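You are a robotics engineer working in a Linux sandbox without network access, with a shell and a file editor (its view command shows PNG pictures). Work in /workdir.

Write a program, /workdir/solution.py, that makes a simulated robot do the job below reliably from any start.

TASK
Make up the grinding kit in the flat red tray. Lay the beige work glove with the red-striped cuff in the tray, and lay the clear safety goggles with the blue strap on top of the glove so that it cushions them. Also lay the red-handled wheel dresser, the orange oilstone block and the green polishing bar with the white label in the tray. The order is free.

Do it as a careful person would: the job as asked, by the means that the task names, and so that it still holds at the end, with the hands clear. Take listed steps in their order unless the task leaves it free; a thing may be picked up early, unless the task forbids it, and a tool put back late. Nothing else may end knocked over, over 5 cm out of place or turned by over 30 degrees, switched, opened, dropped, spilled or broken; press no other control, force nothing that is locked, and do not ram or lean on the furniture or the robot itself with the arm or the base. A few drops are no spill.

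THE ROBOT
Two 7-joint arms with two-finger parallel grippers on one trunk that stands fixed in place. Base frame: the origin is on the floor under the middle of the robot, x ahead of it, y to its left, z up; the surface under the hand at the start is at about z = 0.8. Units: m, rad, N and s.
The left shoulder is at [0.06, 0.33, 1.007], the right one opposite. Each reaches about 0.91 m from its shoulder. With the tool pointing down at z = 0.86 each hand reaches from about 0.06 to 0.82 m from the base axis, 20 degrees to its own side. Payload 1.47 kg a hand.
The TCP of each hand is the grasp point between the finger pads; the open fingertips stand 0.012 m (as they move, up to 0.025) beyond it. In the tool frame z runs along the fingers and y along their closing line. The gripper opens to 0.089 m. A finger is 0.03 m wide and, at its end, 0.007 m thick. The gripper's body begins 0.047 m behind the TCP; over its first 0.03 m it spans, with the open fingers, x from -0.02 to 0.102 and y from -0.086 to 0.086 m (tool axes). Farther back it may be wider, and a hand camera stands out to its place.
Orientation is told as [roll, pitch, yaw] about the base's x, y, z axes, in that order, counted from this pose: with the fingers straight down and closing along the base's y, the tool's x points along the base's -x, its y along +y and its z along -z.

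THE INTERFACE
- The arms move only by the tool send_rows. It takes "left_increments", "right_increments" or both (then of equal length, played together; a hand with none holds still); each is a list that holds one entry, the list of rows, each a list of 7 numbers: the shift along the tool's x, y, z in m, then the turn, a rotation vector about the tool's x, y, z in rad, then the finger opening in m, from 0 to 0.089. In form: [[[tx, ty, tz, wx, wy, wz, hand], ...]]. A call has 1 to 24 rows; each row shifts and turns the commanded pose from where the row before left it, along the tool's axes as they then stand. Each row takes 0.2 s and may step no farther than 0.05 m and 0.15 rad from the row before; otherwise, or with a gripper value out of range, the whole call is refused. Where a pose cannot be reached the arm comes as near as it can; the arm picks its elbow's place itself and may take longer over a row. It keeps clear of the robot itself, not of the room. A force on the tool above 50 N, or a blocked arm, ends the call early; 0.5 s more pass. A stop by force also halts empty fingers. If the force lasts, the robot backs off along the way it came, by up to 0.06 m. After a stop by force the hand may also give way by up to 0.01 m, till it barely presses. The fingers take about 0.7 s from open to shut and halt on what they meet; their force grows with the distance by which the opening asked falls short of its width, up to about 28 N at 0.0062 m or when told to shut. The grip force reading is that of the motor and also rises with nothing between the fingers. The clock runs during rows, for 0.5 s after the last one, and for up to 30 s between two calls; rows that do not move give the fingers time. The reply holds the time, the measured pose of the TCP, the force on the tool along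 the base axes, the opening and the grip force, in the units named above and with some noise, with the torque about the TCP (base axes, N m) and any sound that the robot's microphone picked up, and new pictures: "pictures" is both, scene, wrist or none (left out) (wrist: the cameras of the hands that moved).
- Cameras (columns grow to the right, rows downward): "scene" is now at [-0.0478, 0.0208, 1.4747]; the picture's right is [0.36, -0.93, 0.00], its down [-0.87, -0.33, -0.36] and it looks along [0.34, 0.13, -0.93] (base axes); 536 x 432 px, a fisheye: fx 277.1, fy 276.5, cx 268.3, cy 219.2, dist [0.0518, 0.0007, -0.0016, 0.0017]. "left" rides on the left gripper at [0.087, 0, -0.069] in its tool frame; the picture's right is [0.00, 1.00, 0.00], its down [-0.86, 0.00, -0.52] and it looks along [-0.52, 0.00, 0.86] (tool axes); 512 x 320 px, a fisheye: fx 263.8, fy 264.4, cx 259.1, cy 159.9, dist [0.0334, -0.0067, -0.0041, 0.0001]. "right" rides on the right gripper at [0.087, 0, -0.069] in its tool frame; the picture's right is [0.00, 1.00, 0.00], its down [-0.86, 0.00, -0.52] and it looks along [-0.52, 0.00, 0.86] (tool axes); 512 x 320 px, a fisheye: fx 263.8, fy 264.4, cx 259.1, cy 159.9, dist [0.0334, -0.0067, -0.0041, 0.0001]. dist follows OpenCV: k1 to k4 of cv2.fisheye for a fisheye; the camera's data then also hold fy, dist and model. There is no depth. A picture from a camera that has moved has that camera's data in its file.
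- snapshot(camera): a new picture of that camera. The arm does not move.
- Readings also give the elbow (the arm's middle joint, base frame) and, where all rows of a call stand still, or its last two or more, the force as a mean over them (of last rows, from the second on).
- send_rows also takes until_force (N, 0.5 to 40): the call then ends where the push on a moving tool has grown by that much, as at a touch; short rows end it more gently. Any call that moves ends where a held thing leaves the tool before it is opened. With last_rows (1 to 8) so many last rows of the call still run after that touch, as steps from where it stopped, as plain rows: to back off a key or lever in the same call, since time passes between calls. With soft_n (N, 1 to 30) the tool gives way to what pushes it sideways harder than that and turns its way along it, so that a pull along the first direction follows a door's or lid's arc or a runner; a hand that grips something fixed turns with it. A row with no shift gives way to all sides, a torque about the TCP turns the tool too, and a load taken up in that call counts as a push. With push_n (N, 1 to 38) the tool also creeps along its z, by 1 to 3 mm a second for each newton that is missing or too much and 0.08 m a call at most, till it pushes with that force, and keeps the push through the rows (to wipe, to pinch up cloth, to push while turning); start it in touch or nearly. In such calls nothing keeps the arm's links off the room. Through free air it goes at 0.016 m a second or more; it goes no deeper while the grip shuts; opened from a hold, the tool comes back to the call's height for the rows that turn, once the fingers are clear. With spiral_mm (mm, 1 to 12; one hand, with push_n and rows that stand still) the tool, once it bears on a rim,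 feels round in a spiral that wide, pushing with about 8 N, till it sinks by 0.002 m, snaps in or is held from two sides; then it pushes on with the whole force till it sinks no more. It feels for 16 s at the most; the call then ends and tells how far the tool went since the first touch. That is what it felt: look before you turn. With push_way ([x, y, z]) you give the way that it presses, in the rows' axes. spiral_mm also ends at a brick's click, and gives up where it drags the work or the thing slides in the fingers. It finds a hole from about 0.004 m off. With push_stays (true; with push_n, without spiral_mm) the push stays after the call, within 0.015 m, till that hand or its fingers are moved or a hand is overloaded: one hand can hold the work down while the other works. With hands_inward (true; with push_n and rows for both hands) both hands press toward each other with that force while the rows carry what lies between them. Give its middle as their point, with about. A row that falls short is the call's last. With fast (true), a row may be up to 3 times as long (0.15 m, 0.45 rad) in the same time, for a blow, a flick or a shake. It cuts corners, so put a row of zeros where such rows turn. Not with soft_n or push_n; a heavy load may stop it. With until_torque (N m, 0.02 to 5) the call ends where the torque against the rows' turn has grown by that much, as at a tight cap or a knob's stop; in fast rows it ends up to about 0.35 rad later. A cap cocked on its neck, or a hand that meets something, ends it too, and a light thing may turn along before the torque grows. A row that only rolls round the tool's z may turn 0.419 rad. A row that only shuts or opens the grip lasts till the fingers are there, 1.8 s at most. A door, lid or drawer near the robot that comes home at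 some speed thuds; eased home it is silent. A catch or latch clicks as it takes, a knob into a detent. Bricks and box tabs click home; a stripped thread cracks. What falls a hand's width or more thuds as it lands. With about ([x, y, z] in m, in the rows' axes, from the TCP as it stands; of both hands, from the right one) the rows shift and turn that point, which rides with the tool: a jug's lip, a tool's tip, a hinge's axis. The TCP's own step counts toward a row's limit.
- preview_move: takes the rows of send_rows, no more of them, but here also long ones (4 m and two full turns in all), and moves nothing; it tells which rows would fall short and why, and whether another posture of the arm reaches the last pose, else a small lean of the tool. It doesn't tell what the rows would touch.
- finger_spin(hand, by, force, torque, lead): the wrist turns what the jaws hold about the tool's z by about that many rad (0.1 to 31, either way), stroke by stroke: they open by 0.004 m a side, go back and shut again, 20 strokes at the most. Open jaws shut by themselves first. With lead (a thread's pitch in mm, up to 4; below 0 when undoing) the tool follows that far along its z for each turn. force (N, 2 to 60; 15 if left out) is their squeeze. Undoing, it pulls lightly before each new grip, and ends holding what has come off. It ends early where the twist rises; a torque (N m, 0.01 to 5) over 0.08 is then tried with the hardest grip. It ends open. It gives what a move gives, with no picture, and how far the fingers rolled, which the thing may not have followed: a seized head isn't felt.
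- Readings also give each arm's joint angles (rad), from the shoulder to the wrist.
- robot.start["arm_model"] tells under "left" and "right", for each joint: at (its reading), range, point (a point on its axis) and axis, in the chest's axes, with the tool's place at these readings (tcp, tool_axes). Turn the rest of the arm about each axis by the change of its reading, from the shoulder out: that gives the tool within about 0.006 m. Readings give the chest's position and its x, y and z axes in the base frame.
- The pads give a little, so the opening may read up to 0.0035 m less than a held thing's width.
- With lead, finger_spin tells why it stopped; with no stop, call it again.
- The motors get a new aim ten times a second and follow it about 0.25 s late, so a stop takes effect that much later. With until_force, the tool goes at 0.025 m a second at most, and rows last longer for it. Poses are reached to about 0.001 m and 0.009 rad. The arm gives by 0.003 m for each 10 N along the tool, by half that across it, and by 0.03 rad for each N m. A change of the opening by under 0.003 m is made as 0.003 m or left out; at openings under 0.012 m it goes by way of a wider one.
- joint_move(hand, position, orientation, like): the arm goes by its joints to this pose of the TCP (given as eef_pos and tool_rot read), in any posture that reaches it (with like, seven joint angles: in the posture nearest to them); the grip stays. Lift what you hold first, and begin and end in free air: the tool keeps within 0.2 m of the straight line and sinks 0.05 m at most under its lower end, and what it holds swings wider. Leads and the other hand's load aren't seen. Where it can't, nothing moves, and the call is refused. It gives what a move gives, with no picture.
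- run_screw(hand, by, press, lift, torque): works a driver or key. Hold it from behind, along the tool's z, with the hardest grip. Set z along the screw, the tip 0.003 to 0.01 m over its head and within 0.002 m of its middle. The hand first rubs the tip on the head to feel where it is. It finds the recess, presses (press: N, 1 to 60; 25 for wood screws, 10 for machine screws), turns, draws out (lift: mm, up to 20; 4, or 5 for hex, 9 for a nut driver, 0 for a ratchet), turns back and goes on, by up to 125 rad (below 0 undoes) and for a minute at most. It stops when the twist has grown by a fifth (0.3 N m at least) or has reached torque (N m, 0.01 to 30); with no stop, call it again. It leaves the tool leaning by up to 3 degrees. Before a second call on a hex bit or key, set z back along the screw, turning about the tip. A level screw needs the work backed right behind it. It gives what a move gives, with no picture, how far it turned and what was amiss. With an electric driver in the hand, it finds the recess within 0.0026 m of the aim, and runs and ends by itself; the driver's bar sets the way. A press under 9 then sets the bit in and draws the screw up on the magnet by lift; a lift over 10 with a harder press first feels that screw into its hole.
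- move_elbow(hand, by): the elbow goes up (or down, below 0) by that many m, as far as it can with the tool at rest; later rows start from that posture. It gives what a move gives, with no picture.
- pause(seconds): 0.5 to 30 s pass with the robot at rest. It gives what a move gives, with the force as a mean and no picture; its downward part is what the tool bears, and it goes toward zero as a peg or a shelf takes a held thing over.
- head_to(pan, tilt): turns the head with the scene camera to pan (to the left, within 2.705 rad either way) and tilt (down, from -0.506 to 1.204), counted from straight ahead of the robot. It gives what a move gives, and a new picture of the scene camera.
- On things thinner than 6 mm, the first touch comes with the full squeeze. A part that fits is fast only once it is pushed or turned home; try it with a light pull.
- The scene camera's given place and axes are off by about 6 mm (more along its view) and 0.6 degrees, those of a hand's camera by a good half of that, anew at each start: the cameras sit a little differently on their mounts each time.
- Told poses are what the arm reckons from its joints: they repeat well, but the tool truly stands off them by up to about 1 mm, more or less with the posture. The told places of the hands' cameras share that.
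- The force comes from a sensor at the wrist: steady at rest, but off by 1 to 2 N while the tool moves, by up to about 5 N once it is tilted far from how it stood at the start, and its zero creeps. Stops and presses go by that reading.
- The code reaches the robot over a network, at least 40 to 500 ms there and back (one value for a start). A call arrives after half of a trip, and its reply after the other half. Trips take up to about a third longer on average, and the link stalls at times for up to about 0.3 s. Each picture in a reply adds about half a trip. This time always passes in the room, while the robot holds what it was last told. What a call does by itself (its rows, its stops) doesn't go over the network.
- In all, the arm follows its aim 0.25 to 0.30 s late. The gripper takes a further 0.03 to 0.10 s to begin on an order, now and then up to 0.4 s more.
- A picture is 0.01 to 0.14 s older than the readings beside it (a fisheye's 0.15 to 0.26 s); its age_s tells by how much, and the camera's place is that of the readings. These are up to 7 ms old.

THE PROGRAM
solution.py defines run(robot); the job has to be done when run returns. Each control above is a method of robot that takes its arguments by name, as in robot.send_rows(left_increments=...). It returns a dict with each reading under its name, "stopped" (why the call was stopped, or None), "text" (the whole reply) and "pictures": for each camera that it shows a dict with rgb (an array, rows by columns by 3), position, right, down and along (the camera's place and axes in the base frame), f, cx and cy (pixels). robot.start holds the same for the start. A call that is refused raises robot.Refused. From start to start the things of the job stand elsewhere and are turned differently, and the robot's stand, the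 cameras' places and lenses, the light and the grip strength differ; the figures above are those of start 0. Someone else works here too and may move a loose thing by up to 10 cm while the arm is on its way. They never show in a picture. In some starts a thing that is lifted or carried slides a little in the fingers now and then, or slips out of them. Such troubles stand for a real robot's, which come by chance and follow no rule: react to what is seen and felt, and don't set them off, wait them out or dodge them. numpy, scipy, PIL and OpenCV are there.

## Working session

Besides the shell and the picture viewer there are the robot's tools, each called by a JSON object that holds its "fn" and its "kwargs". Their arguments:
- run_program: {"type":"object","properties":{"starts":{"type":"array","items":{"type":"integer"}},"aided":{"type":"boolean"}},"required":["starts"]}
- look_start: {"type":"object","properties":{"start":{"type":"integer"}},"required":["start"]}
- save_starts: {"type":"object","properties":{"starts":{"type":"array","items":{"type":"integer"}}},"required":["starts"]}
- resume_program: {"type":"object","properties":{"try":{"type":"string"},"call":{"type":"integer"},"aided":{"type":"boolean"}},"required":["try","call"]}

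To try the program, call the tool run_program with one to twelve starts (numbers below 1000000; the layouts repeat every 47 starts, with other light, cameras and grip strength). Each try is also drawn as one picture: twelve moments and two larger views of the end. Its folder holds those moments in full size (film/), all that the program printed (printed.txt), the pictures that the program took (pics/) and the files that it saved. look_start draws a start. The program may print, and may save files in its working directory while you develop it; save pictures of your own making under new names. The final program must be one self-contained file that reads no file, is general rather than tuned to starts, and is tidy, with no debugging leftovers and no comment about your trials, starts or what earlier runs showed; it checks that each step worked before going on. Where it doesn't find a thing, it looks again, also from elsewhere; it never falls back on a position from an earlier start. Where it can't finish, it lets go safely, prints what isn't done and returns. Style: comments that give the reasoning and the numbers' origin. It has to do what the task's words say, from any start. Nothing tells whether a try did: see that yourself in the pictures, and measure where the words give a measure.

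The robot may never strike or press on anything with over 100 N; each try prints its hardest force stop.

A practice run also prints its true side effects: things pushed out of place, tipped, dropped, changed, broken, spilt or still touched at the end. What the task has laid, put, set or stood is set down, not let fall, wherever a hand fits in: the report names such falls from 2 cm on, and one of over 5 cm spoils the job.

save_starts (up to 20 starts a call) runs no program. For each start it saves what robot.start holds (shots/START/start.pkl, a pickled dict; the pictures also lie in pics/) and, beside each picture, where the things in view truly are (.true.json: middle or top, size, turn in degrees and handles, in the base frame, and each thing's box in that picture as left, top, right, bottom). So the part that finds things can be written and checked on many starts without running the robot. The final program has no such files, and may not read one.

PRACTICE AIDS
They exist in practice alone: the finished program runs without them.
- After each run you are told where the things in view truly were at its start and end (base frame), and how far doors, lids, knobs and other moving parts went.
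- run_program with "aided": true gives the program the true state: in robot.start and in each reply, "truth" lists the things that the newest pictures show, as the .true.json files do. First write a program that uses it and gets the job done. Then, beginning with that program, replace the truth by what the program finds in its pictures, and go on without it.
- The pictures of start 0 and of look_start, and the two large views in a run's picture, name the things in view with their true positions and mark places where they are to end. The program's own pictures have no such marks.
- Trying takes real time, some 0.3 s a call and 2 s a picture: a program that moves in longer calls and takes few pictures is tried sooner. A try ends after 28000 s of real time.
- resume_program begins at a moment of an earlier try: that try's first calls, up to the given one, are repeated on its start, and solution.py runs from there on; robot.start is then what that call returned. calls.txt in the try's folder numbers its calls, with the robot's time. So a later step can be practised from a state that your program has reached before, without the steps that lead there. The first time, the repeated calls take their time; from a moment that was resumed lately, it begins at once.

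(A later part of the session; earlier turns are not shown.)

```bash
cd /workdir && cat dev/src/b_see.py
```

```text
# ---------------------------------------------------------------------- seeing

# A part of a thing that shows in one colour: an upright prism.  Its outline is kept
# as points with their outward normals, and the heights of its lower and upper edge.
Part = namedtuple('Part', 'colour points normals heights')
EDGE_STEP = 0.006


def prism(colour, corners, heights=(), closed=True):
    """A Part from its corners (u, v) or (u, v, low, high), clockwise and in mm."""
    corners = np.array([(*corner, *heights)[:4] for corner in corners + corners[:closed]]) / 1000
    points, normals = [], []
    for a, b in zip(corners, corners[1:]):
        count = int(np.linalg.norm((b - a)[:2]) / EDGE_STEP) + 1
        points += [a + (b - a) * (i + 0.5) / count for i in range(count)]
        normals += [unit(np.array([a[1] - b[1], b[0] - a[0], 0]))] * count
    points = np.array(points)
    return Part(colour, points[:, :2] @ np.eye(2, 3), np.array(normals), points[:, 2:])


def box(back, front, half_width):
    """A rectangle's corners, clockwise."""
    return [(back, half_width), (front, half_width), (front, -half_width), (back, -half_width)]


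def mirrored(half):
    """A line of corners from the middle (u = 0) outwards, with its mirror image before it."""
    return [(-u, *rest) for u, *rest in half[:0:-1]] + half


# The outlines were fitted to hand-camera pictures from many sides.  Of the glove only
# the leather is used, as the cuff is too like the tray; a second layer shows at -v.
LEATHER = [(-42, 64), (-8, 61), (15, 74), (51, 81), (62, 70), (55, 57), (111, 57), (120, 42),
           (107, 31), (123, 23), (124, 12), (112, 3), (119, -17), (109, -26), (98, -32),
           (104, -43), (96, -63, 1, 7), (-45, -64, 1, 7), (-45, -37, 1, 7), (-53, -33)]
MODEL = {
    'tray': [prism('red', box(-210, 210, 150), (0, 25))],
    'glove': [prism('beige', LEATHER, (19, 22))],
    # After a fall it may lie on its other face, or stand in a hump with its sides drawn in.
    'flipped glove': [prism('beige', [(u, -v) for u, v, *_ in LEATHER[::-1]], (4, 20))],
    'humped glove': [prism('beige', [(-45, 40), (20, 52), (55, 54), (66, 36), (108, 28), (122, 5),
                                     (112, -25), (70, -48), (-45, -42)], (10, 30))],
    # The strap, which sags towards its back, and the frame round the clear lens.
    'goggles': [
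        prism('blue', mirrored([(0, 78, 2, 20), (26, 78, 2, 20), (55, 67, 9, 27), (76, 46, 16, 34),
                                (83, 19, 23, 41), (78, -6, 29, 47)])
              + mirrored([(0, 75, 2, 20), (25, 75, 2, 20), (53, 64, 9, 27), (73, 44, 16, 34),
                          (80, 19, 23, 41), (75, -6, 29, 47)])[::-1]),
        prism('pale', mirrored([(0, -39, 23, 72), (29, -34, 9, 72), (54, -22, 0, 64),
                                (76, -4, 26, 48)])
              + mirrored([(0, -80, 28, 76), (34, -75, 14, 75), (69, -53, 12, 69),
                          (75, -35, 11, 54)])[::-1])],
    'bar': [prism('green', box(-60, 60, 17.5), (2, 28))],
    'stone': [prism('orange', box(-60, 60, 20), (1, 19))],
    'dresser': [prism('scarlet', box(-76, 59, 11), (6, 17)),
                prism('pale', box(59, 74, 18), (0, 23), closed=False)],
    'can': [prism('pale', [(31 * np.cos(a), -31 * np.sin(a)) for a in np.arange(16) * np.pi / 8],
                  (0, 200))],
}
SYMMETRIC = ('tray', 'bar', 'stone', 'can')     # these look the same end for end
# The part of the bench plane that is searched, in cells of 4 mm: the bench and a margin.
CELL = 0.004
GROUND = np.stack(np.meshgrid(np.arange(0.16, 1.04, CELL), np.arange(-0.62, 1.0, CELL), BENCH),
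                  -1)[:, :, 0]

# What a picture shows of a thing: its model and place, the share of its outline that is
# in view, the share of that which lies on a colour edge, and how far off it may be.
Sighting = namedtuple('Sighting', 'shape place shown match doubt')

# For each point of a silhouette: its normal, how far along that it goes with the thing's
# shift and turn, how far out the picture's edge lies, that edge's strength, and the fall
# in colour at the point itself (NaN out of view).
Edges = namedtuple('Edges', 'points normals slopes misses weights falls')


def nudged(place, step):
    """A place after a small step: x, y, and a turn given as the way it makes at 60 mm."""
    return Place(place.x + step[0], place.y + step[1], wrap(place.yaw + step[2] / 0.06), place.z)


def ramp(value, zero, one):
    """A soft threshold: 0 at `zero` and beyond, 1 at `one` and beyond."""
    return np.clip((value - zero) / (one - zero), 0, 1)


class Picture:
    """A camera's picture as maps of how much each pixel has each of the things' colours."""

    def __init__(self, camera, mount=None, fingers=()):
        """camera: a picture as the robot gives it.  fingers: sets of points that hide things."""
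        self.camera = camera
        self.aim(np.zeros(6) if mount is None else mount)
        rgb = cv2.GaussianBlur(np.asarray(camera['rgb'], np.float32), (0, 0), 0.7) + 4
        for points in fingers:
            hull = cv2.convexHull(self.pixels(points).round().astype(np.int32))
            hidden = cv2.fillConvexPoly(np.zeros(rgb.shape[:2], np.uint8), hull, 1)
            rgb[cv2.dilate(hidden, np.ones((21, 21))) > 0] = np.nan
        # Colour ratios do not change with the light's strength; the grey bench shows its cast.
        ratios = np.log(rgb[..., ::2] / rgb[..., 1:2])
        bench = self.sample(ratios, GROUND[70:340:3, 65:170:3]).reshape(-1, 2)
        grey = bench[abs(bench).max(1) < 0.25]
        r, b = np.moveaxis(ratios - np.median(np.vstack([grey, np.zeros((50, 2))]), 0), -1, 0)
        # Each ramp spans the gap between a thing's colour and its nearest neighbour's:
        # the dull red tray, the bright red handle, the orange stone, the beige leather.
        light, self.brightness = np.log(rgb.max(-1)), rgb[..., 1]
        lit = ramp(light, 3.4, 4.2)     # in the dark, grain makes any colour
        red = ramp(b, -0.33, -0.18)
        colourless = ramp(np.hypot(r, b), 0.26, 0.14)
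        green = lit * ramp(np.minimum(-r, -b), 0.08, 0.24)
        span = int(0.1 * camera['f'] / (self.eye[2] - BENCH))       # the label is within 50 mm
        beside_green = cv2.dilate(np.nan_to_num(green), np.ones((span, span)))
        self.colours = {
            'red': red * ramp(r, 0.1, 0.35) * ramp(light, 3.0, 3.6),
            'scarlet': red * ramp(r, 0.62, 0.98) * ramp(light, 4.2, 4.8),
            'orange': lit * ramp(r, 0.22, 0.45) * ramp(-b, 0.18, 0.36),
            'beige': (ramp(light, 4.0, 4.9) * ramp(-b, 0.07, 0.17)
                      * ramp(r, 0.36, 0.22) * ramp(r, -0.03, 0.05)),
            'green': np.maximum(green, beside_green * colourless * ramp(light, 4.8, 5.1)),
            'blue': lit * ramp(b, 0.03, 0.2),
            'pale': colourless * ramp(light, 3.9, 5.3),
        }

    def aim(self, mount):
        """Set the camera's pose: as told, plus the mount's shift and turn in its own axes."""
        told = np.array([self.camera[axis] for axis in ('right', 'down', 'along')]).T
        self.eye = self.camera['position'] + told @ mount[:3]
        self.axes = told @ Rotation.from_rotvec(mount[3:]).as_matrix()

    def pixels(self, points):
        """Where points appear, by OpenCV's fisheye model."""
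        c = self.camera
        x, y, z = np.moveaxis((points - self.eye) @ self.axes, -1, 0)
        radius = np.hypot(x, y) + 1e-9
        angle = np.minimum(np.arctan2(radius, z), 1.5)
        scale = angle * np.polyval([*c['dist'][::-1], 1], angle ** 2) / radius
        return np.stack([c['cx'] + c['f'] * scale * x, c['cy'] + c['fy'] * scale * y], -1)

    def sample(self, image, points):
        """An image's values at a grid of points; NaN where they are not in view."""
        return cv2.remap(image.astype(np.float32), self.pixels(points).astype(np.float32), None,
                         cv2.INTER_LINEAR, borderValue=(np.nan,) * 4)

    def guesses(self, shape):
        """The likeliest places for a thing: a template of it is slid over the bench's plane."""
        layers = []
        for part in MODEL[shape]:
            low, high = part.heights.mean(0)
            # A tall thing's picture is smeared over the plane: it is taken slice by slice.
            for height in np.linspace(low, high, 3) if high - low > 0.1 else [(low + high) / 2]:
                ground = self.sample(self.colours[part.colour], GROUND + height * UP)
                layers.append((part, np.nan_to_num(ground)))
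        # Templates come every 10 degrees.  The colour counts inside, and against in a 40 mm band.
        radius = max(np.linalg.norm(part.points, axis=1).max() for part in MODEL[shape])
        half = int(radius / CELL) + 12
        yaws = np.arange(1 if shape == 'can' else 18 if shape in SYMMETRIC else 36) * np.pi / 18
        scores = np.zeros((len(yaws), *GROUND.shape[:2]), np.float32)
        for (i, yaw), (part, ground) in itertools.product(enumerate(yaws), layers):
            corners = ((part.points @ rot(UP, yaw).T)[:, :2] / CELL + half).round().astype(np.int32)
            inside = cv2.fillPoly(np.zeros((2 * half + 1,) * 2, np.float32), [corners], 1)
            around = cv2.dilate(inside, np.ones((21, 21))) - inside
            scores[i] += cv2.filter2D(ground, -1, inside / inside.sum() - around / around.sum())
        found = []      # the three best peaks that lie 50 mm or 0.6 rad apart
        while len(found) < 3 and scores.max() > 0.15 * len(layers):
            i, row, column = np.unravel_index(scores.argmax(), scores.shape)
            found.append(Place(*GROUND[row, column, :2], wrap(yaws[i]), BENCH))
            scores[np.ix_(abs(wrap(yaws - yaws[i])) < 0.6,
                          abs(GROUND[:, 0, 1] - found[-1].y) < 0.05,
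                          abs(GROUND[0, :, 0] - found[-1].x) < 0.05)] = 0
        return found

    def silhouette(self, part, place):
        """Points on a part's outline as the camera sees it, and their level outward normals."""
        points, normals = to_base(place, part.points), part.normals @ rot(UP, place.yaw).T
        # A side that faces the camera shows its lower edge, the others their upper one.
        facing = ((self.eye - points) * normals).sum(1) > 0
        rows = [(points + np.outer(np.where(facing, *part.heights.T), UP), normals)]
        for i in np.flatnonzero(facing != np.roll(facing, 1)):      # the upright edges between
            across = np.cross(unit(points[i] - self.eye), UP)
            low, high = part.heights[i] + [0.015, -0.015]
            heights = np.arange(low, high, EDGE_STEP / np.linalg.norm(across))
            across = unit(across) * np.sign(across @ (normals[i] + normals[i - 1]))
            rows.append(((points[i] + points[i - 1]) / 2 + np.outer(heights, UP),
                         np.tile(across, (len(heights), 1))))
        return [np.vstack(column) for column in zip(*rows)]

    def edges(self, shape, place, reach):
        """Look along a thing's silhouette for edges of its colours, about `reach` to each side."""
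        distance = np.linalg.norm(self.eye - to_base(place, [0, 0, 0]))
        pixel = max(distance / self.camera['f'], 0.0012)    # a pixel's size there, or the blur's
        reach = max(reach, pixel)
        half = int(2 * reach / pixel) + 3
        offsets, rows = np.arange(-half, half + 1) * pixel, []
        for part in MODEL[shape]:
            points, normals = self.silhouette(part, place)
            colour = self.sample(self.colours[part.colour],
                                 points[:, None] + offsets[:, None] * normals[:, None])
            rows.append((points, normals, colour[:, :-4] - colour[:, 4:]))  # its fall over 4 pixels
        points, normals, falls = (np.vstack(column) for column in zip(*rows))
        offsets = offsets[2:-2]
        pulls = np.maximum(np.nan_to_num(falls), 0) ** 2 * np.exp(-(offsets / reach) ** 2 / 2)
        levers = np.cross(points - [place.x, place.y, 0], normals)[:, 2]
        return Edges(points, normals, np.c_[normals[:, :2], levers / 0.06],
                     pulls @ offsets / (pulls.sum(1) + 1e-6), np.sqrt(pulls.max(1)),
                     falls[:, half - 3:half].max(1))

    def fit(self, name, shape, place, places):
        """Shift and turn a thing's model till its silhouette lies on the picture's edges.

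        Each round is a least-squares step, with edges sought in an ever narrower band.
        """
        for reach in np.geomspace(0.016, 0.002, 10):
            place = place._replace(z=foot_height(name, place, places))
            edges = self.edges(shape, place, reach)
            weighted = edges.slopes.T * edges.weights
            stiffness = weighted @ edges.slopes + 0.3 * np.eye(3)   # what no edge tells stays put
            place = nudged(place, np.linalg.solve(stiffness, weighted @ edges.misses))
        shown = np.isfinite(edges.falls)
        match = ramp(edges.falls[shown], 0.1, 0.4).sum() / max(shown.sum(), 1)
        # The camera's place is off by about a hundredth of the distance, and more at a slant.
        sight = self.eye - to_base(place, [0, 0, 0])
        doubt = 0.01 * sight @ sight / sight[2] + 0.01 * np.trace(np.linalg.inv(stiffness)[:2, :2])
        if name in places and name in SYMMETRIC:        # keep its ends as they were called
            known = places[name].yaw
            place = place._replace(yaw=known + wrap(2 * (place.yaw - known)) / 2)
        return Sighting(shape, place, shown.mean(), match, doubt)

    def shows_cuff(self, glove):
        """Whether the cuff lies where a place would have it, as far as can be seen.

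        Its white stripes have at least 0.8 of the leather's brightness, tray and bench 0.6 at most.
        """
        u, v = np.meshgrid(np.arange(-0.115, 0.08, 0.003), np.arange(-0.024, 0.025, 0.003))
        light = self.sample(self.brightness, to_base(glove, np.dstack([u, v, 0 * u + 0.025])))
        cuff, leather = np.nan_to_num(light[u < -0.07], nan=255), np.nan_to_num(light[u > 0])
        return np.percentile(cuff, 80) > 0.72 * np.median(leather)

    def find(self, name, places, least=0.5, shapes=()):
        """The best sighting of a thing, or None.  Its last place is believed more readily.

        least: the match asked for.  A thing that lies flat and in full view gives about 0.9.
        shapes: the models to try instead of its usual one.
        A sighting that may be off by 35 mm, a tool's width, is of no use.
        """
        sightings = []
        for shape in shapes or [name]:
            fits = [self.fit(name, shape, guess, places) for guess in self.guesses(shape)]
            sightings += [s for s in fits if s.shown > 0.7 and s.match > least + 0.1]
            again = name in places and self.fit(name, shape, places[name], places)
            if again and again.shown > 0.25 and again.match > least:
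                sightings.append(again._replace(match=again.match + 0.02))
        if len(shapes) > 1:     # a fair match may be another of the glove's shapes, end for end
            sightings = [s for s in sightings if s.match > 0.85 or self.shows_cuff(s.place)]
        return max([s for s in sightings if s.doubt < 0.035],
                   key=lambda s: s.shown * (s.match - least + 0.1), default=None)


def foot_height(name, place, places):
    """The height of what a thing at this place rests on."""
    if name != 'tray':
        for under, half, top in (('glove', (0.125, 0.07), SIZE['glove'][2]),
                                 ('tray', TRAY_ROOM, TRAY_FLOOR - BENCH)):
            if under in places and under != name:
                if (abs(to_own(places[under], [place.x, place.y, 0])[:2]) < half).all():
                    return places[under].z + top
    return BENCH


def mount_error(pictures, tray):
    """A hand camera's true shift and turn, from its pictures of the tray at several headings.

    The mount's error turns with the hand and the tray does not, so one least-squares
    fit of all the edges tells them apart.  It also allows for blur widening the tray.
    """
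    mount = np.zeros(6)
    for reach in (0.012, 0.006, 0.003, 0.002):
        rows = []
        for picture in pictures:
            picture.aim(mount)
            points, normals, slopes, misses, weights, _ = picture.edges('tray', tray, reach)
            rays = points - picture.eye
            # How far a measured edge goes along its normal as its ray is shifted.
            drift = normals - np.outer((normals * rays).sum(1) / rays[:, 2], UP)
            width = np.linalg.norm(rays, axis=1) * np.linalg.norm(drift, axis=1)
            row = np.c_[-drift @ picture.axes, np.cross(drift, rays) @ picture.axes,
                        slopes, width, misses]
            rows.append(weights[:, None] * row / 0.002)     # an edge is good to 2 mm
        # What the pictures leave open stays small: the mount is good to 3 mm and 0.3 degrees.
        usual = np.repeat([0.003, 0.005], 3)
        rows = np.vstack(rows + [np.c_[np.diag(1 / usual), np.zeros((6, 4)), -mount / usual]])
        step = np.linalg.lstsq(rows[:, :-1], rows[:, -1], rcond=None)[0]
        mount, tray = mount + step[:6], nudged(tray, step[6:9])
    return mount
```

```bash
cd /workdir && cat dev/src/c_plan.py; cat dev/src/shim.py
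```

```text
# ------------------------------------------------------------ grips and plans

# What the pads close on: its middle in the thing's own axes, its thickness, and
# the height down to which the fingertips go.  The goggles are taken by the frame,
# one finger inside the strap and above the nose piece.
Hold = namedtuple('Hold', 'middle width floor')
HOLD = {
    'bar': Hold((0, 0, 0.016), 0.035, 0.004),
    'stone': Hold((0, 0, 0.011), 0.040, 0.003),
    'dresser': Hold((0.012, 0, 0.012), 0.023, 0.003),
    'goggles': Hold((0, -0.055, 0.062), 0.046, 0.029),
    'glove': Hold((0.094, -0.034, 0.0255), 0.030, 0.003),   # the inner pad's spot, see pinching
}
PITCHES = (0, 0.15, 0.3, 0.45, 0.6)
# Rolling lifts one finger, so the lower the thing, the less it may roll.
ROLL_LIMIT = {'bar': 0.34, 'stone': 0.18, 'dresser': 0.18, 'goggles': 0.3}
CARRY = 0.045       # loads travel this high: over the 25 mm rim, and a slip is no long fall
EASE = 0.007        # each finger backs off this far to let go between other things

# The pinch is turned by this much, so that the inner pad's whole width gets a fold of the
# finger end while the outer one still slides past the thumb.
GLOVE_SLANT = 0.155
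GLOVE_SAG = 0.060   # the hand is this far above its last pose when the glove's loose side lands
GLOVE_HANG = 0.100  # that side hangs down by this much at the most
# Let down out of a pinch, the glove unfolds and ends a little off: the hand aims this far off.
GLOVE_AIM = Place(0.022, 0.017, 0.2, 0)
# How fingertips slide a thing: their opening, the height at which they press, the u and v
# of the spots to try, best first, and how far from its middle each tip may stand.  Set
# wide apart they can turn the glove.  They sit astride the dresser's round handle, and
# tow the goggles from inside the strap.
Press = namedtuple('Press', 'opening top us vs limits')
ALONG = (0, -0.02, 0.02, -0.04, 0.04)
PRESS = {
    'glove': Press(0.07, 0.026, (-0.015, -0.045, 0.015, -0.08, 0.05), (0, -0.035, 0.035),
                   (0.112, 0.066)),
    'goggles': Press(0.015, 0.0, (0,), (0.048,), (0.03, 0.06)),
    'bar': Press(0.015, 0.030, ALONG, (0, -0.008, 0.008), (0.052, 0.018)),
    'stone': Press(0.015, 0.020, ALONG, (0, -0.008, 0.008), (0.052, 0.018)),
    'dresser': Press(0.015, 0.020, ALONG, (0,), (0.052, 0.018)),
}

# pick: the tool's pose in the thing's own axes; hold: the same for setting it down (glove:
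# see draping); spot: where it goes, in the axes of the tray (goggles: of the glove; a
# slide: of the base); steps: see pinching.
Plan = namedtuple('Plan', 'cost hand opening pick hold spot steps', defaults=(None,))


def hover_height(name):
    """How far over its grip a hand has its fingertips 18 mm clear of the thing."""
    return SIZE[name][2] + 0.018 - HOLD[name].floor


def grip_pose(hold, axes, opening, shift=0.0):
    """The tool aimed at the hold's middle (plus a shift along u), its lowest tip at the floor."""
    tips = np.vstack([finger_points(w)[:12] for w in (opening, hold.width)])
    lowest = (axes[..., 2, :] @ tips.T).min(-1)
    depth = (hold.floor - hold.middle[2] - lowest) / axes[..., 2, 2]
    return hold.middle + np.multiply.outer(shift, EX) + depth[..., None] * axes[..., 2], axes


def shutting(name, opening):
    """Points that the fingertips pass as they shut on a thing, in tool axes."""
    return np.vstack([finger_points(w)[:12] for w in np.linspace(HOLD[name].width, opening, 4)])


def best_picks(name, places):
    """The cheapest way to pick a thing up, for each hand, camera side, pitch and grip point.

    These stay the same till it is set down.  For the farthest spots a tool is held
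    30 mm off its middle.  Far things that lie across the arm also need some roll,
    or jaws that come askew and turn the thing as they shut, which they can only do
    at its middle.
    """
    hold, obstacles = HOLD[name], blocks(places, [name])
    rolls = ROLL_LIMIT[name] * np.linspace(-1, 1, 5)
    skews = (0, -0.2, 0.2, -0.4, 0.4) if name in TOOLS else (0,)
    leans = [(pitch, 0) for pitch in PITCHES] + [(PITCHES[-1], 0.03)] * (name in TOOLS)
    towards, pitches, shifts = np.array([(side, pitch, -back * np.cos(side)) for side in (0, np.pi)
                                         for pitch, back in leans]).T[..., None]
    if name == 'dresser':       # the fingers stay clear of its wider head
        shifts = np.minimum(shifts, 0.01)
    # The jaws open 30 mm wider than the thing, or 18 mm where room is short.  One that lies
    # across something is tilted, and its place less sure: they open wider still.
    slacks = (0.043 if places[name].z > TRAY_FLOOR + 0.005 else 0.03, 0.018)
    best = {}
    for hand, skew, slack in itertools.product(HANDS, skews, slacks):
        opening = min(WIDEST, hold.width / np.cos(skew) + 0.045 * abs(np.tan(skew)) + slack)
        picks = grip_pose(hold, tool_axes(towards + skew, pitches, rolls), opening, shifts)
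        poses = pose_at(places[name], picks)
        costs = (np.maximum(effort(hand, poses, opening, obstacles),
                            effort(hand, raised(poses, hover_height(name)), opening, obstacles))
                 + NEVER * (clearance(carried(shutting(name, opening), poses), obstacles) < 0.002)
                 + 3 * pitches ** 2 + 2 * (rolls / ROLL_LIMIT[name]) ** 2 + 80 * abs(shifts)
                 + 5 * abs(skew) + NEVER * (skew * shifts != 0) + 1.0 * (slack < 0.02))
        for i, j in enumerate(costs.argmin(1)):
            if costs[i, j] < (best[hand, i].cost if (hand, i) in best else NEVER):
                # A thing gripped with a roll tilts part way with the pads: it is set down at half.
                level = tool_axes(towards[i, 0], pitches[i, 0], rolls[j] / 2)
                best[hand, i] = Plan(costs[i, j], hand, opening, (picks[0][i, j], picks[1][i, j]),
                                     grip_pose(hold, level, hold.width, shifts[i, 0]), None)
    return list(best.values())


def poses_over(under, spots, hold):
    """Tool poses in the base frame that bring a held thing to each of many spots."""
    turns = rot(UP, spots[:, 2])
    return pose_at(under, (spots[:, [0, 1, 3]] + turns @ hold[0], turns @ hold[1]))


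def turning(hand, a, b):
    """A small cost for twisting the wrist between two poses."""
    return 0.3 * abs(posture(hand, a)[3] - posture(hand, b)[3])


def footprints(name, spots):
    """Half sizes, along the tray's axes, of a tool at the spots and of the fingers on it."""
    halves = np.array([np.array(SIZE[name][:2]) / 2, [0.05, HOLD[name].width / 2 + EASE + 0.011]])
    across = abs(np.sin(spots[:, 2])) > 0.5
    return np.where(across[:, None, None], halves[:, ::-1], halves)


def tool_options(name, places):
    """All spots in the tray that a tool can be brought to: spots, costs and plans."""
    tray = places['tray']
    # Tools lie along or across the tray, on a grid finer than the gaps between them.
    grid = itertools.product(np.arange(-0.18, 0.181, 0.012), np.arange(-0.108, 0.109, 0.009),
                             np.arange(4) * np.pi / 2, [TRAY_FLOOR - BENCH])
    spots = np.array(list(grid))
    wall_gap = (TRAY_ROOM - abs(spots[:, :2]) - footprints(name, spots).max(1)).min(1)
    spots, wall_gap = spots[wall_gap > 0.003], wall_gap[wall_gap > 0.003]
    plans = best_picks(name, places)
    if not plans:
        return spots[:0], np.zeros(0), []
    costs = []
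    for plan in plans:
        poses = raised(poses_over(tray, spots, plan.hold), CARRY)
        costs.append(plan.cost + strain(plan.hand, poses)
                     + turning(plan.hand, pose_at(places[name], plan.pick), poses))
    which, costs = np.argmin(costs, 0), np.min(costs, 0) + crowding(wall_gap)
    # A tool fills the same room end for end: keep the cheaper way round.
    order = np.argsort(costs)
    rooms = np.round(np.c_[spots[order, :2], abs(np.sin(spots[order, 2]))], 4) + 0.0
    keep = order[np.unique(rooms, axis=0, return_index=True)[1]]
    keep = keep[costs[keep] < NEVER]
    return spots[keep], costs[keep], [plans[i] for i in which[keep]]


def share_out(options, places, waiting):
    """Spots for up to three tools together: the whole cost, and each one's plan.

    options: tool_options by name.  waiting: what will have left its present place.
    """
    obstacles = blocks(places, ['tray', *waiting])
    short = {}
    for name, (spots, costs, plans) in options.items():
        fingers = finger_points(HOLD[name].width + 2 * EASE)[12:18] * [3, 1, 0]
        points = np.vstack([outline(name), fingers])
        points = carried(points, poses_over(places['tray'], spots, (np.zeros(3), np.eye(3))))
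        costs = costs + crowding(clearance(points, obstacles))
        # The cheapest spot of each 24 x 18 mm cell keeps the joint search small.
        order = np.argsort(costs)
        cells = np.c_[np.floor(spots[order, :2] / [0.024, 0.018] + 0.25),
                      abs(np.sin(spots[order, 2])) > 0.5]
        keep = order[np.sort(np.unique(cells, axis=0, return_index=True)[1])][:160]
        keep = keep[costs[keep] < NEVER]
        if len(keep):
            short[name] = spots[keep], costs[keep], [plans[i] for i in keep]
    # One axis for each tool: every combination of spots gets its own costs plus its crowding.
    names = list(short)
    total = np.zeros([len(short[name][0]) for name in names], np.float32)

    def spread(values, *axes):
        return values.reshape([n if i in axes else 1 for i, n in enumerate(total.shape)])

    for i, name in enumerate(names):
        total += spread(short[name][1], i)
    for (i, a), (j, b) in itertools.combinations(enumerate(names), 2):
        offset = abs(short[a][0][:, None, :2] - short[b][0][None, :, :2])
        size_a, size_b = footprints(a, short[a][0]), footprints(b, short[b][0])
        gaps = [(offset - size_a[:, None, m] - size_b[None, :, n]).max(-1)
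                for m, n in ((0, 0), (0, 1), (1, 0))]   # both are never held at once
        total += spread(crowding(np.min(gaps, 0)), i, j)
    best = np.unravel_index(total.argmin(), total.shape)
    chosen = {name: short[name][2][k]._replace(spot=Place(*short[name][0][k]))
              for name, k in zip(names, best)}
    return float(total[best]) + NEVER * (len(options) - len(names)), chosen


def plan_tool(name, places, waiting):
    """A plan for one tool that leaves room for the others that are still waiting."""
    options = {tool: tool_options(tool, places) for tool in [*waiting, name]
               if tool in TOOLS and tool in places}
    cost, chosen = share_out(options, places, [name, *waiting])
    if cost >= NEVER:
        cost, chosen = share_out({name: options[name]}, places, [name])
    return chosen.get(name)


def plan_goggles(places):
    """The goggles go on the glove's middle, best with strap and frame along its length.

    They are shifted by up to 12 mm, so that the frame, which bears them, stands well on it.
    """
    yaws = np.arange(24) * np.pi / 12
    spots = np.array([(u - 0.012 * np.sin(yaw) * abs(np.cos(yaw)), 0.012 * np.cos(yaw) ** 3, yaw,
                       SIZE['glove'][2]) for u in (0, -0.025, 0.025) for yaw in yaws])
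    obstacles, best = blocks(places, ['goggles']), None
    for plan in best_picks('goggles', places):
        poses = poses_over(places['glove'], spots, plan.hold)
        costs = (plan.cost + effort(plan.hand, raised(poses, 0.04), plan.opening, obstacles)
                 + turning(plan.hand, pose_at(places['goggles'], plan.pick), poses)
                 + 2 * np.cos(spots[:, 2]) ** 2 + 40 * abs(spots[:, 0]))
        if costs.min() < (best.cost if best else NEVER):
            best = plan._replace(cost=costs.min(), spot=Place(*spots[costs.argmin()]))
    return best


def pinching(towards, pitch):
    """How the fingers pinch the glove up: (position, axes, opening) steps in its own axes.

    The glove is flat and too wide for the jaws, and bends along two lines 27 mm to each
    side of its middle.  Only at its fingers' end can one pad stand beside the edge while
    the other rests on top, beyond both lines.  That pad stays; the outer one slides
    towards it along the bench, 4 mm a step, and raises the glove into a ridge.  The
    hand leans so that both pads keep their heights.
    """
    inner, _, floor = HOLD['glove']
    corner = 0.015 * abs(np.sin(pitch)) * UP    # a pitched fingertip stands on one corner
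    steps = []
    for opening in np.arange(WIDEST, 0.05, -0.004):
        lean = rot(UP, -GLOVE_SLANT) @ rot(EX, -np.arcsin((inner[2] - floor) / opening))
        axes = lean @ tool_axes(towards, pitch)
        position = inner + corner + opening / 2 * lean[:, 1] - overhang(opening) * axes[:, 2]
        steps.append((position, axes, opening))
    return steps


def draping(hold):
    """Tool poses, in the axes of the glove as it is to lie, that let it down flat.

    Its loose side lands first, on edge; the hand then draws away from it while it
    sinks, so that this side trails behind and is not folded under.
    """
    offsets = (0, -0.08, GLOVE_HANG + CARRY), (0, -0.08, GLOVE_SAG), (0, 0, 0)
    return [pose_at(GLOVE_AIM, (hold[0] + offset, hold[1])) for offset in offsets]


def wall_gaps(points, spots):
    """How far inside the tray's walls a thing's points lie at each of many spots."""
    points = points @ np.swapaxes(rot(UP, spots[:, 2]), 1, 2)
    return (TRAY_ROOM - abs(points[..., :2] + spots[:, None, :2])).min((1, 2))


def plan_glove(places, flipped):
    """How to pinch the glove and where to let it down: well inside, as it lands inexactly.

    For a glove that lies on its other face, all of it is done in mirror image.
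    """
    glove, tray, obstacles = places['glove'], places['tray'], blocks(places, ['glove'])
    if glove.z > TRAY_FLOOR + 0.005:
        # A hump is flattened first.  Where it only lies across something, the fingers
        # press its end down to the ground, so they need room there.
        if not perch('glove', glove._replace(z=0), places):
            return None
        end = place_on(glove, Place(*HOLD['glove'].middle[:2], 0, 0))
        glove = glove._replace(z=foot_height('glove', end, places))
    mirror = np.diag([1, -1 if flipped else 1, 1])

    def facing(poses):
        return [(mirror @ pose[0], mirror @ pose[1] @ mirror, *pose[2:]) for pose in poses]

    grid = itertools.product((0, -0.025, 0.025, -0.045, 0.045), (0, -0.02, 0.02), (0, np.pi),
                             (0, -0.2, 0.2, -0.4, 0.4))
    spots = np.array([(u, v, end + skew, TRAY_FLOOR - BENCH) for u, v, end, skew in grid])
    # The loose side lands 115 mm to the side of the aim.
    landing = to_base(GLOVE_AIM, [(-0.135, -0.115, 0), (0.11, -0.115, 0)])
    fit = (2 * penalty(wall_gaps(outline('glove') @ mirror, spots), 0.04, -0.005)
           + penalty(wall_gaps(landing @ mirror, spots), 0.02, -0.04)
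           + 2 * abs(np.sin(spots[:, 2])))
    best = None
    # The pads get little of the glove if they pitch by much.
    for hand, towards, pitch in itertools.product(HANDS, (0, np.pi), (0, 0.15)):
        steps = pinching(towards, pitch)
        # The fingers come down with the outer one 10 mm clear of the thumb's flank.
        aside = rot(UP, -GLOVE_SLANT) @ (0.026 * EY)
        pick, first, last = facing([(steps[0][0] + aside, steps[0][1]), steps[0], steps[-1]])
        pushing = pose_at(glove, (np.linspace(pick[0], first[0], 3), pick[1]))
        pinched = pose_at(glove, last)
        picking = max(effort(hand, pushing, WIDEST, obstacles).max(),
                      effort(hand, raised(pushing, hover_height('glove')), WIDEST, obstacles)[0],
                      effort(hand, pinched, last[2], obstacles),
                      effort(hand, raised(pinched, GLOVE_HANG + CARRY), 0.03, obstacles))
        # For a far tray the hand may lean further, or let the cuff touch down first.
        for lean, dip in itertools.product((0, 0.2), (0, 0.2)):
            position, axes = steps[-1][0], rot(EX, -lean) @ rot(EY, -dip) @ steps[-1][1]
            drape = facing(draping((position + overhang(0.03) * (steps[-1][1] - axes)[:, 2], axes)))
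            way = [poses_over(tray, spots, pose) for pose in drape]
            costs = (picking + np.max([effort(hand, poses, 0.05, obstacles) for poses in way], 0)
                     + fit + turning(hand, pinched, way[0])
                     + 10 * pitch ** 2 + 5 * lean + 8 * dip + 0.5 * (towards > 0))
            if costs.min() < (best.cost if best else NEVER):
                best = Plan(costs.min(), hand, WIDEST, pick, drape, Place(*spots[costs.argmin()]),
                            facing(steps))
    return best


def plan_slide(name, places, target):
    """How two fingertips, pressed on a thing, can slide it to a place; None if they cannot."""
    (opening, top, *spots, limits), here = PRESS[name], places[name]
    towards, pitches, us, vs = np.array(list(itertools.product(
        np.arange(16) * np.pi / 8, PITCHES, *spots))).T
    middles, axes = np.c_[us, vs, 0 * us], tool_axes(towards, pitches)
    # Pitched fingertips press with their lower corners, 15 mm off the tool's axis.
    corners = np.outer(pitches > 0, -0.015 * EX) + [0, 0, overhang(opening)]
    presses = middles + top * UP - (axes @ corners[..., None])[..., 0], axes
    obstacles = blocks(places, [name])
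    # Both fingertips stay on the thing and never pass over another.  One that lies
    # across something is pressed far from that, where it rests on the ground.
    tips = middles[:, None] + [[-0.5], [0.5]] * (opening * axes[:, None, :, 1])
    paths = np.linspace(*(to_base(place._replace(z=BENCH), tips) for place in (here, target)), 20)
    gaps = clearance(paths, obstacles).min(0)
    choice = (NEVER * (abs(tips[..., :2]) > limits).any((1, 2))
              + (4 if here.z > target.z + 0.01 else 0.5) * penalty(gaps, 0.1, 0.004)
              + 30 * np.hypot(us - us[0], 2 * (vs - vs[0]))
              + 3 * pitches ** 2
              + (20 * np.sin(towards) ** 2 if name == 'dresser' else 0.5 * np.cos(towards) ** 2))
    if name == 'goggles':       # the hand's body comes down beside their frame
        frame = 0, -0.045, 0, 0.082, 0.035, SIZE[name][2]
        choice += crowding(clearance(carried(hand_points(opening), presses), [frame]))
    start, end, best = pose_at(here, presses), pose_at(target, presses), None
    for hand in HANDS:
        costs = (np.max([effort(hand, poses, opening, obstacles)
                         for poses in (start, raised(start, 0.03), end, raised(end, 0.03))], 0)
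                 + turning(hand, start, end) + choice
                 + 1.5 * (name == 'glove' and hand == 'right'))     # the left one has just laid it
        i = costs.argmin()
        if costs[i] < (best.cost if best else NEVER):
            best = Plan(costs[i], hand, opening, (presses[0][i], axes[i]), None, target)
    return best


def plan_flattening(places, area, flipped):
    """The stroke that flattens a humped glove, or None if it has no room to spread.

    It falls on its -v side, which stays bent under it.  Stroking the ridge 60 mm towards
    +v brings that side out again, while the glove itself goes half as far at the most.
    """
    here = places['glove']._replace(z=foot_height('glove', places['glove'], places))
    half, whole = (place_on(here, Place(0, -way if flipped else way, 0, 0)) for way in (0.03, 0.06))
    swept = np.vstack([to_base(place, cover('glove', 0.005)) for place in (here, half)])
    if clearance(swept, blocks(places, ['glove'])) < 0 or outside(area, np.array(half)) > 0.02:
        return None
    return plan_slide('glove', {**places, 'glove': here}, whole)


def plan_freeing(name, places, area, flipped, dragged, vain):
    """A slide that takes a thing off or away from what keeps the fingers from gripping it.

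    dragged: how far such slides have taken the tray along.  It is not to go on that way.
    vain: the headings of slides that left the thing where it is.  Others are tried first.
    """
    here, others = places[name], blocks(places, [name])
    humped = name == 'glove' and here.z > TRAY_FLOOR + 0.005
    flattening = humped and len(vain) < 3 and plan_flattening(places, area, flipped)
    if flattening:
        return flattening
    # Directions (in sixteenths of a turn from +u), lengths and turns.  Towing only goes to +v.
    choices = {'glove': (range(16), np.arange(0.03, 0.2, 0.03), np.arange(-3, 4) * 0.35),
               'goggles': (range(2, 7), (0.07, 0.1), (0,))}
    sides, ways, turns = np.array(list(itertools.product(
        *choices.get(name, (range(16), np.arange(0.015, 0.1, 0.015), (0, -0.4, 0.4)))))).T
    angles = here.yaw + sides * np.pi / 8
    moves = np.c_[ways * np.cos(angles), ways * np.sin(angles), turns]
    stages = [here[:3] + share * moves for share in (0, 0.25, 0.5, 0.75, 1)]
    poses = [(stage * [1, 1, 0] + BENCH * UP, rot(UP, stage[:, 2])) for stage in stages]
    points = cover(name, 0.005)
    shapes = np.array([carried(points, pose) for pose in poses])
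    if humped:      # it is to end with room to be flattened
        points = np.vstack([points, points + 0.03 * (-EY if flipped else EY)])
    costs = (3 * penalty(clearance(carried(points, poses[-1]), others), 0.04, 0.003)
             + penalty(outside(area, stages[-1]), -0.04, 0.0)
             + 20 * ways + 2 * abs(turns)
             + 4 * sum(np.cos(angles - angle) > 0.7 for angle in vain))
    for block in others:
        if clearance(shapes[0, 0], [block]) > 0.006:    # it is not to meet anything on its way,
            costs += NEVER * (clearance(shapes, [block]).min(0) < 0.002)
        elif block[-1] > here.z:                        # nor to push at what it lies beside
            gaps = clearance(np.array([pose[0][:, None] for pose in poses]), [block])
            costs += NEVER * (gaps.min(0) < gaps[0] - 0.002)
    if clearance(shapes[0, 0], blocks({'tray': places['tray']})) < 0.006:
        costs += NEVER * (moves[:, :2] @ dragged > 0)
    plans = []      # the six best that a hand can make are judged by the grip that follows, too
    for i in np.argsort(costs)[:40]:
        target = Place(*stages[-1][i], BENCH)
        target = target._replace(z=foot_height(name, target, {'tray': places['tray']}))
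        plan = plan_slide(name, places, target) if costs[i] < NEVER and len(plans) < 6 else None
        if plan:
            layout = {**places, name: target}
            grips = [plan_glove(layout, flipped)] if name == 'glove' else best_picks(name, layout)
            after = min([grip.cost for grip in grips if grip], default=20)
            plans.append(plan._replace(cost=plan.cost + costs[i] + after))
    return min(plans, key=lambda plan: plan.cost, default=None)


def plan_arranging(places, waiting):
    """Where to slide the glove so that the other things find room; None if it may stay."""
    tray, glove = places['tray'], places['glove']
    tools = [name for name in waiting if name in TOOLS and name in places]
    options = {name: tool_options(name, places) for name in tools}

    def cramp(place):
        """The cost of laying the rest with the glove at a place; capped, so that both count."""
        layout = {**places, 'glove': place}
        goggles = 'goggles' in waiting and 'goggles' in places and plan_goggles(layout)
        return min(share_out(options, layout, tools)[0], 100) + (goggles.cost if goggles else 50)

    here = Place(*to_own(tray, [glove.x, glove.y, 0])[:2], wrap(glove.yaw - tray.yaw), 0)
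    inside = wall_gaps(outline('glove'), np.array([here]))[0] > 0.003
    best, best_cost = None, cramp(glove) - 4 if inside else np.inf      # sliding has to pay
    corner = TRAY_ROOM - np.array(SIZE['glove'][:2]) / 2 - 0.016    # a slide ends up to 10 mm off
    lengthwise, in_the_way = np.pi * (abs(here.yaw) > np.pi / 2), blocks(places, ['tray', 'glove'])
    for u, v in itertools.product((-corner[0], 0, corner[0]), (-corner[1], 0, corner[1])):
        target = place_on(tray, Place(u, v, lengthwise, TRAY_FLOOR - BENCH))
        plan = plan_slide('glove', places, target)
        if plan and clearance(to_base(target, outline('glove')), in_the_way) > 0:
            cost = plan.cost + cramp(target) + 20 * apart(glove, target)
            if cost < best_cost:
                best, best_cost = plan, cost
    return best


# ---- DEV logging
import pickle, sys, time, io
np.set_printoptions(precision=3, suppress=True, linewidth=200)
_NM={'red tray':'tray','work gloves':'glove','safety goggles':'goggles','polishing bar':'bar','oilstone':'stone','wheel dresser':'dresser','spindle oil aerosol can':'can'}
_truth={}; _n=[0]
def _stack():
    f=sys._getframe(2); out=[]
    while f and f.f_code.co_name!='work' and len(out)<9:
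        if f.f_code.co_name not in ('play','follow','call','_call','_w','photograph','<listcomp>'): out.append(f.f_code.co_name)
        f=f.f_back
    return '<'.join(out[:3])
_call0=Job.call
def _call(self,control,**a):
    r=_call0(self,control,**a); _n[0]+=1
    h=a.get('hand') or ('left' if 'left_increments' in a else 'right' if 'right_increments' in a else None)
    if h:
        n=len(a.get(h+'_increments',[[]])[0]); o={k:v for k,v in a.items() if k in('until_force','push_n')}
        print('%3d %6.1f %s %-28s n%-2d %s p %s r %s F %s w %.4f q %s %s'%(_n[0],r['clock'],h[0],_stack(),n,''.join(k[0]+str(v) for k,v in o.items()),r[h+'_eef_pos'],np.round(r[h+'_tool_rot'],2).tolist(),r[h+'_force'],r[h+'_width'],np.round(r[h+'_joint angles'],1).tolist(),('STOP '+r['stopped'][:110]) if r['stopped'] else ''))
        for t in r.get('truth') or []:
            if _NM.get(t['name'])==self.current and self.opening[h]==0:
                P=self.pose(h); print('      HELD',self.current,np.round((np.array(t['centre'])-P[0])@P[1]*1e3).astype(int),'yaw',t['yaw'],'tilt',t['tilt'],t['foot_top_z'])
        for line in r['text'].split('\n'):
            if any(w in line.lower() for w in ('sound','thud','short','heard')): print('      TEXT',line[:200])
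    if r.get('pictures') and control=='snapshot':
        _truth.clear()
        for t in r.get('truth') or []:
            if t['name'] in _NM: _truth[_NM[t['name']]]=t
            elif t['name']=='tray': _truth.setdefault('tray',dict(centre=t['top'],yaw=t['yaw'],foot_top_z=[0.8,0.825],tilt=0))
            else: print('      OTHER',t)
        for c,p in r['pictures'].items():
            if not globals().get('MOCK'): pickle.dump(dict(picture=p,camera=c,width=self.readings.get(c+'_width'),truth=dict(_truth),mount=self.mounts.get(c),places={k:tuple(v) for k,v in self.places.items()},where=_stack(),readings={k:v for k,v in self.readings.items() if k not in('pictures','truth','text')}),open('view_%03d_%s.pkl'%(_n[0],c),'wb'))
            print('%3d %6.1f PICTURE %s %s'%(_n[0],self.readings['clock'],c,_stack()),' '.join('%s(%.3f %.3f %d z%.3f-%.3f t%d)'%(k,*t['centre'][:2],t['yaw'],*t['foot_top_z'],t['tilt']) for k,t in _truth.items()))
    return r
Job.call=_call
_find0=Picture.find
def _find(self,name,places,*a,**k):
    s=_find0(self,name,places,*a,**k); old=places.get(name)
    if s and (old is None or apart(old,s.place)>0.006 and s.doubt<0.012 or apart(old,s.place)>0.03): print('      SEEN %s%s %.3f %.3f %.0f z%.3f shown %.2f match %.2f doubt %.0f moved %.0f'%(name,'' if s.shape==name else ':'+s.shape[:4],*s.place[:2],np.degrees(s.place.yaw),s.place.z,s.shown,s.match,s.doubt*1e3,apart(old,s.place)*1e3 if old else -1))
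    return s
Picture.find=_find
_me0=mount_error
def mount_error(*a):
    m=_me0(*a); print('    MOUNT',(m[:3]*1e3).round(1),np.degrees(m[3:]).round(2)); return m
_plan0=Job.plan
def _plan(self,name,*a,**k):
    t=time.time(); p=_plan0(self,name,*a,**k)
    ang=lambda R:np.round([np.arcsin(np.clip(R[2,0]/np.hypot(R[2,0],R[2,2]),-1,1)),np.arcsin(R[2,1]),heading(R[:,1])+np.pi/2],2)
    if p is None: print('    PLAN',name,'NONE',np.array(self.places[name]))
    else:
        hd=p.hold[-1] if name=='glove' else p.hold; tg=place_on(self.places['glove' if name=='goggles' else 'tray'],p.spot)
        print('    PLAN %s %s %s cost %.1f open %.3f pick %s hold %s at %s spot %s target %.3f %.3f %d (%.1fs)'%(name,np.array(self.places[name]),p.hand,p.cost,p.opening,ang(p.pick[1]),ang(hd[1]),hd[0],np.array(p.spot)[:3],tg.x,tg.y,np.degrees(tg.yaw),time.time()-t))
    return p
Job.plan=_plan
_arr0=plan_arranging
def plan_arranging(places,*a):
    t=time.time(); p=_arr0(places,*a); g=places['glove']; tr=places['tray']
    print('    ARRANGE from',to_own(tr,[g.x,g.y,0])[:2],'%.0f'%np.degrees(wrap(g.yaw-tr.yaw)),p and (p.hand,round(p.cost,1),np.array(p.spot)[:3]),'(%.1fs)'%(time.time()-t))
    return p
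_free0=plan_freeing
def plan_freeing(name,places,*a):
    t=time.time(); p=_free0(name,places,*a)
    print('    FREE',name,np.array(places[name]),p and (p.hand,round(p.cost,1),np.array(p.spot),p.pick[0]),'(%.1fs)'%(time.time()-t))
    return p
_route0=route
def route(*a,**k):
    w,c=_route0(*a,**k)
    if c>12: print('    ROUTE cost %.1f'%c,a[1][0],'->',a[2][0])
    return w,c
_run0=run
def run(robot):
    # the full log goes to a file; only setbacks are printed
    buf=io.StringIO()
    try:
        with contextlib.redirect_stdout(buf): _run0(robot)
    finally:
        open('log.txt','w').write(buf.getvalue())
        for line in buf.getvalue().split('\n'):
            if line and not line[0] in ' 0123456789': print(line[:330]) if line not in ('Setback: .','Not done: bar, stone, dresser, goggles','Not done: goggles') and not line.startswith('DROP') else 0
```

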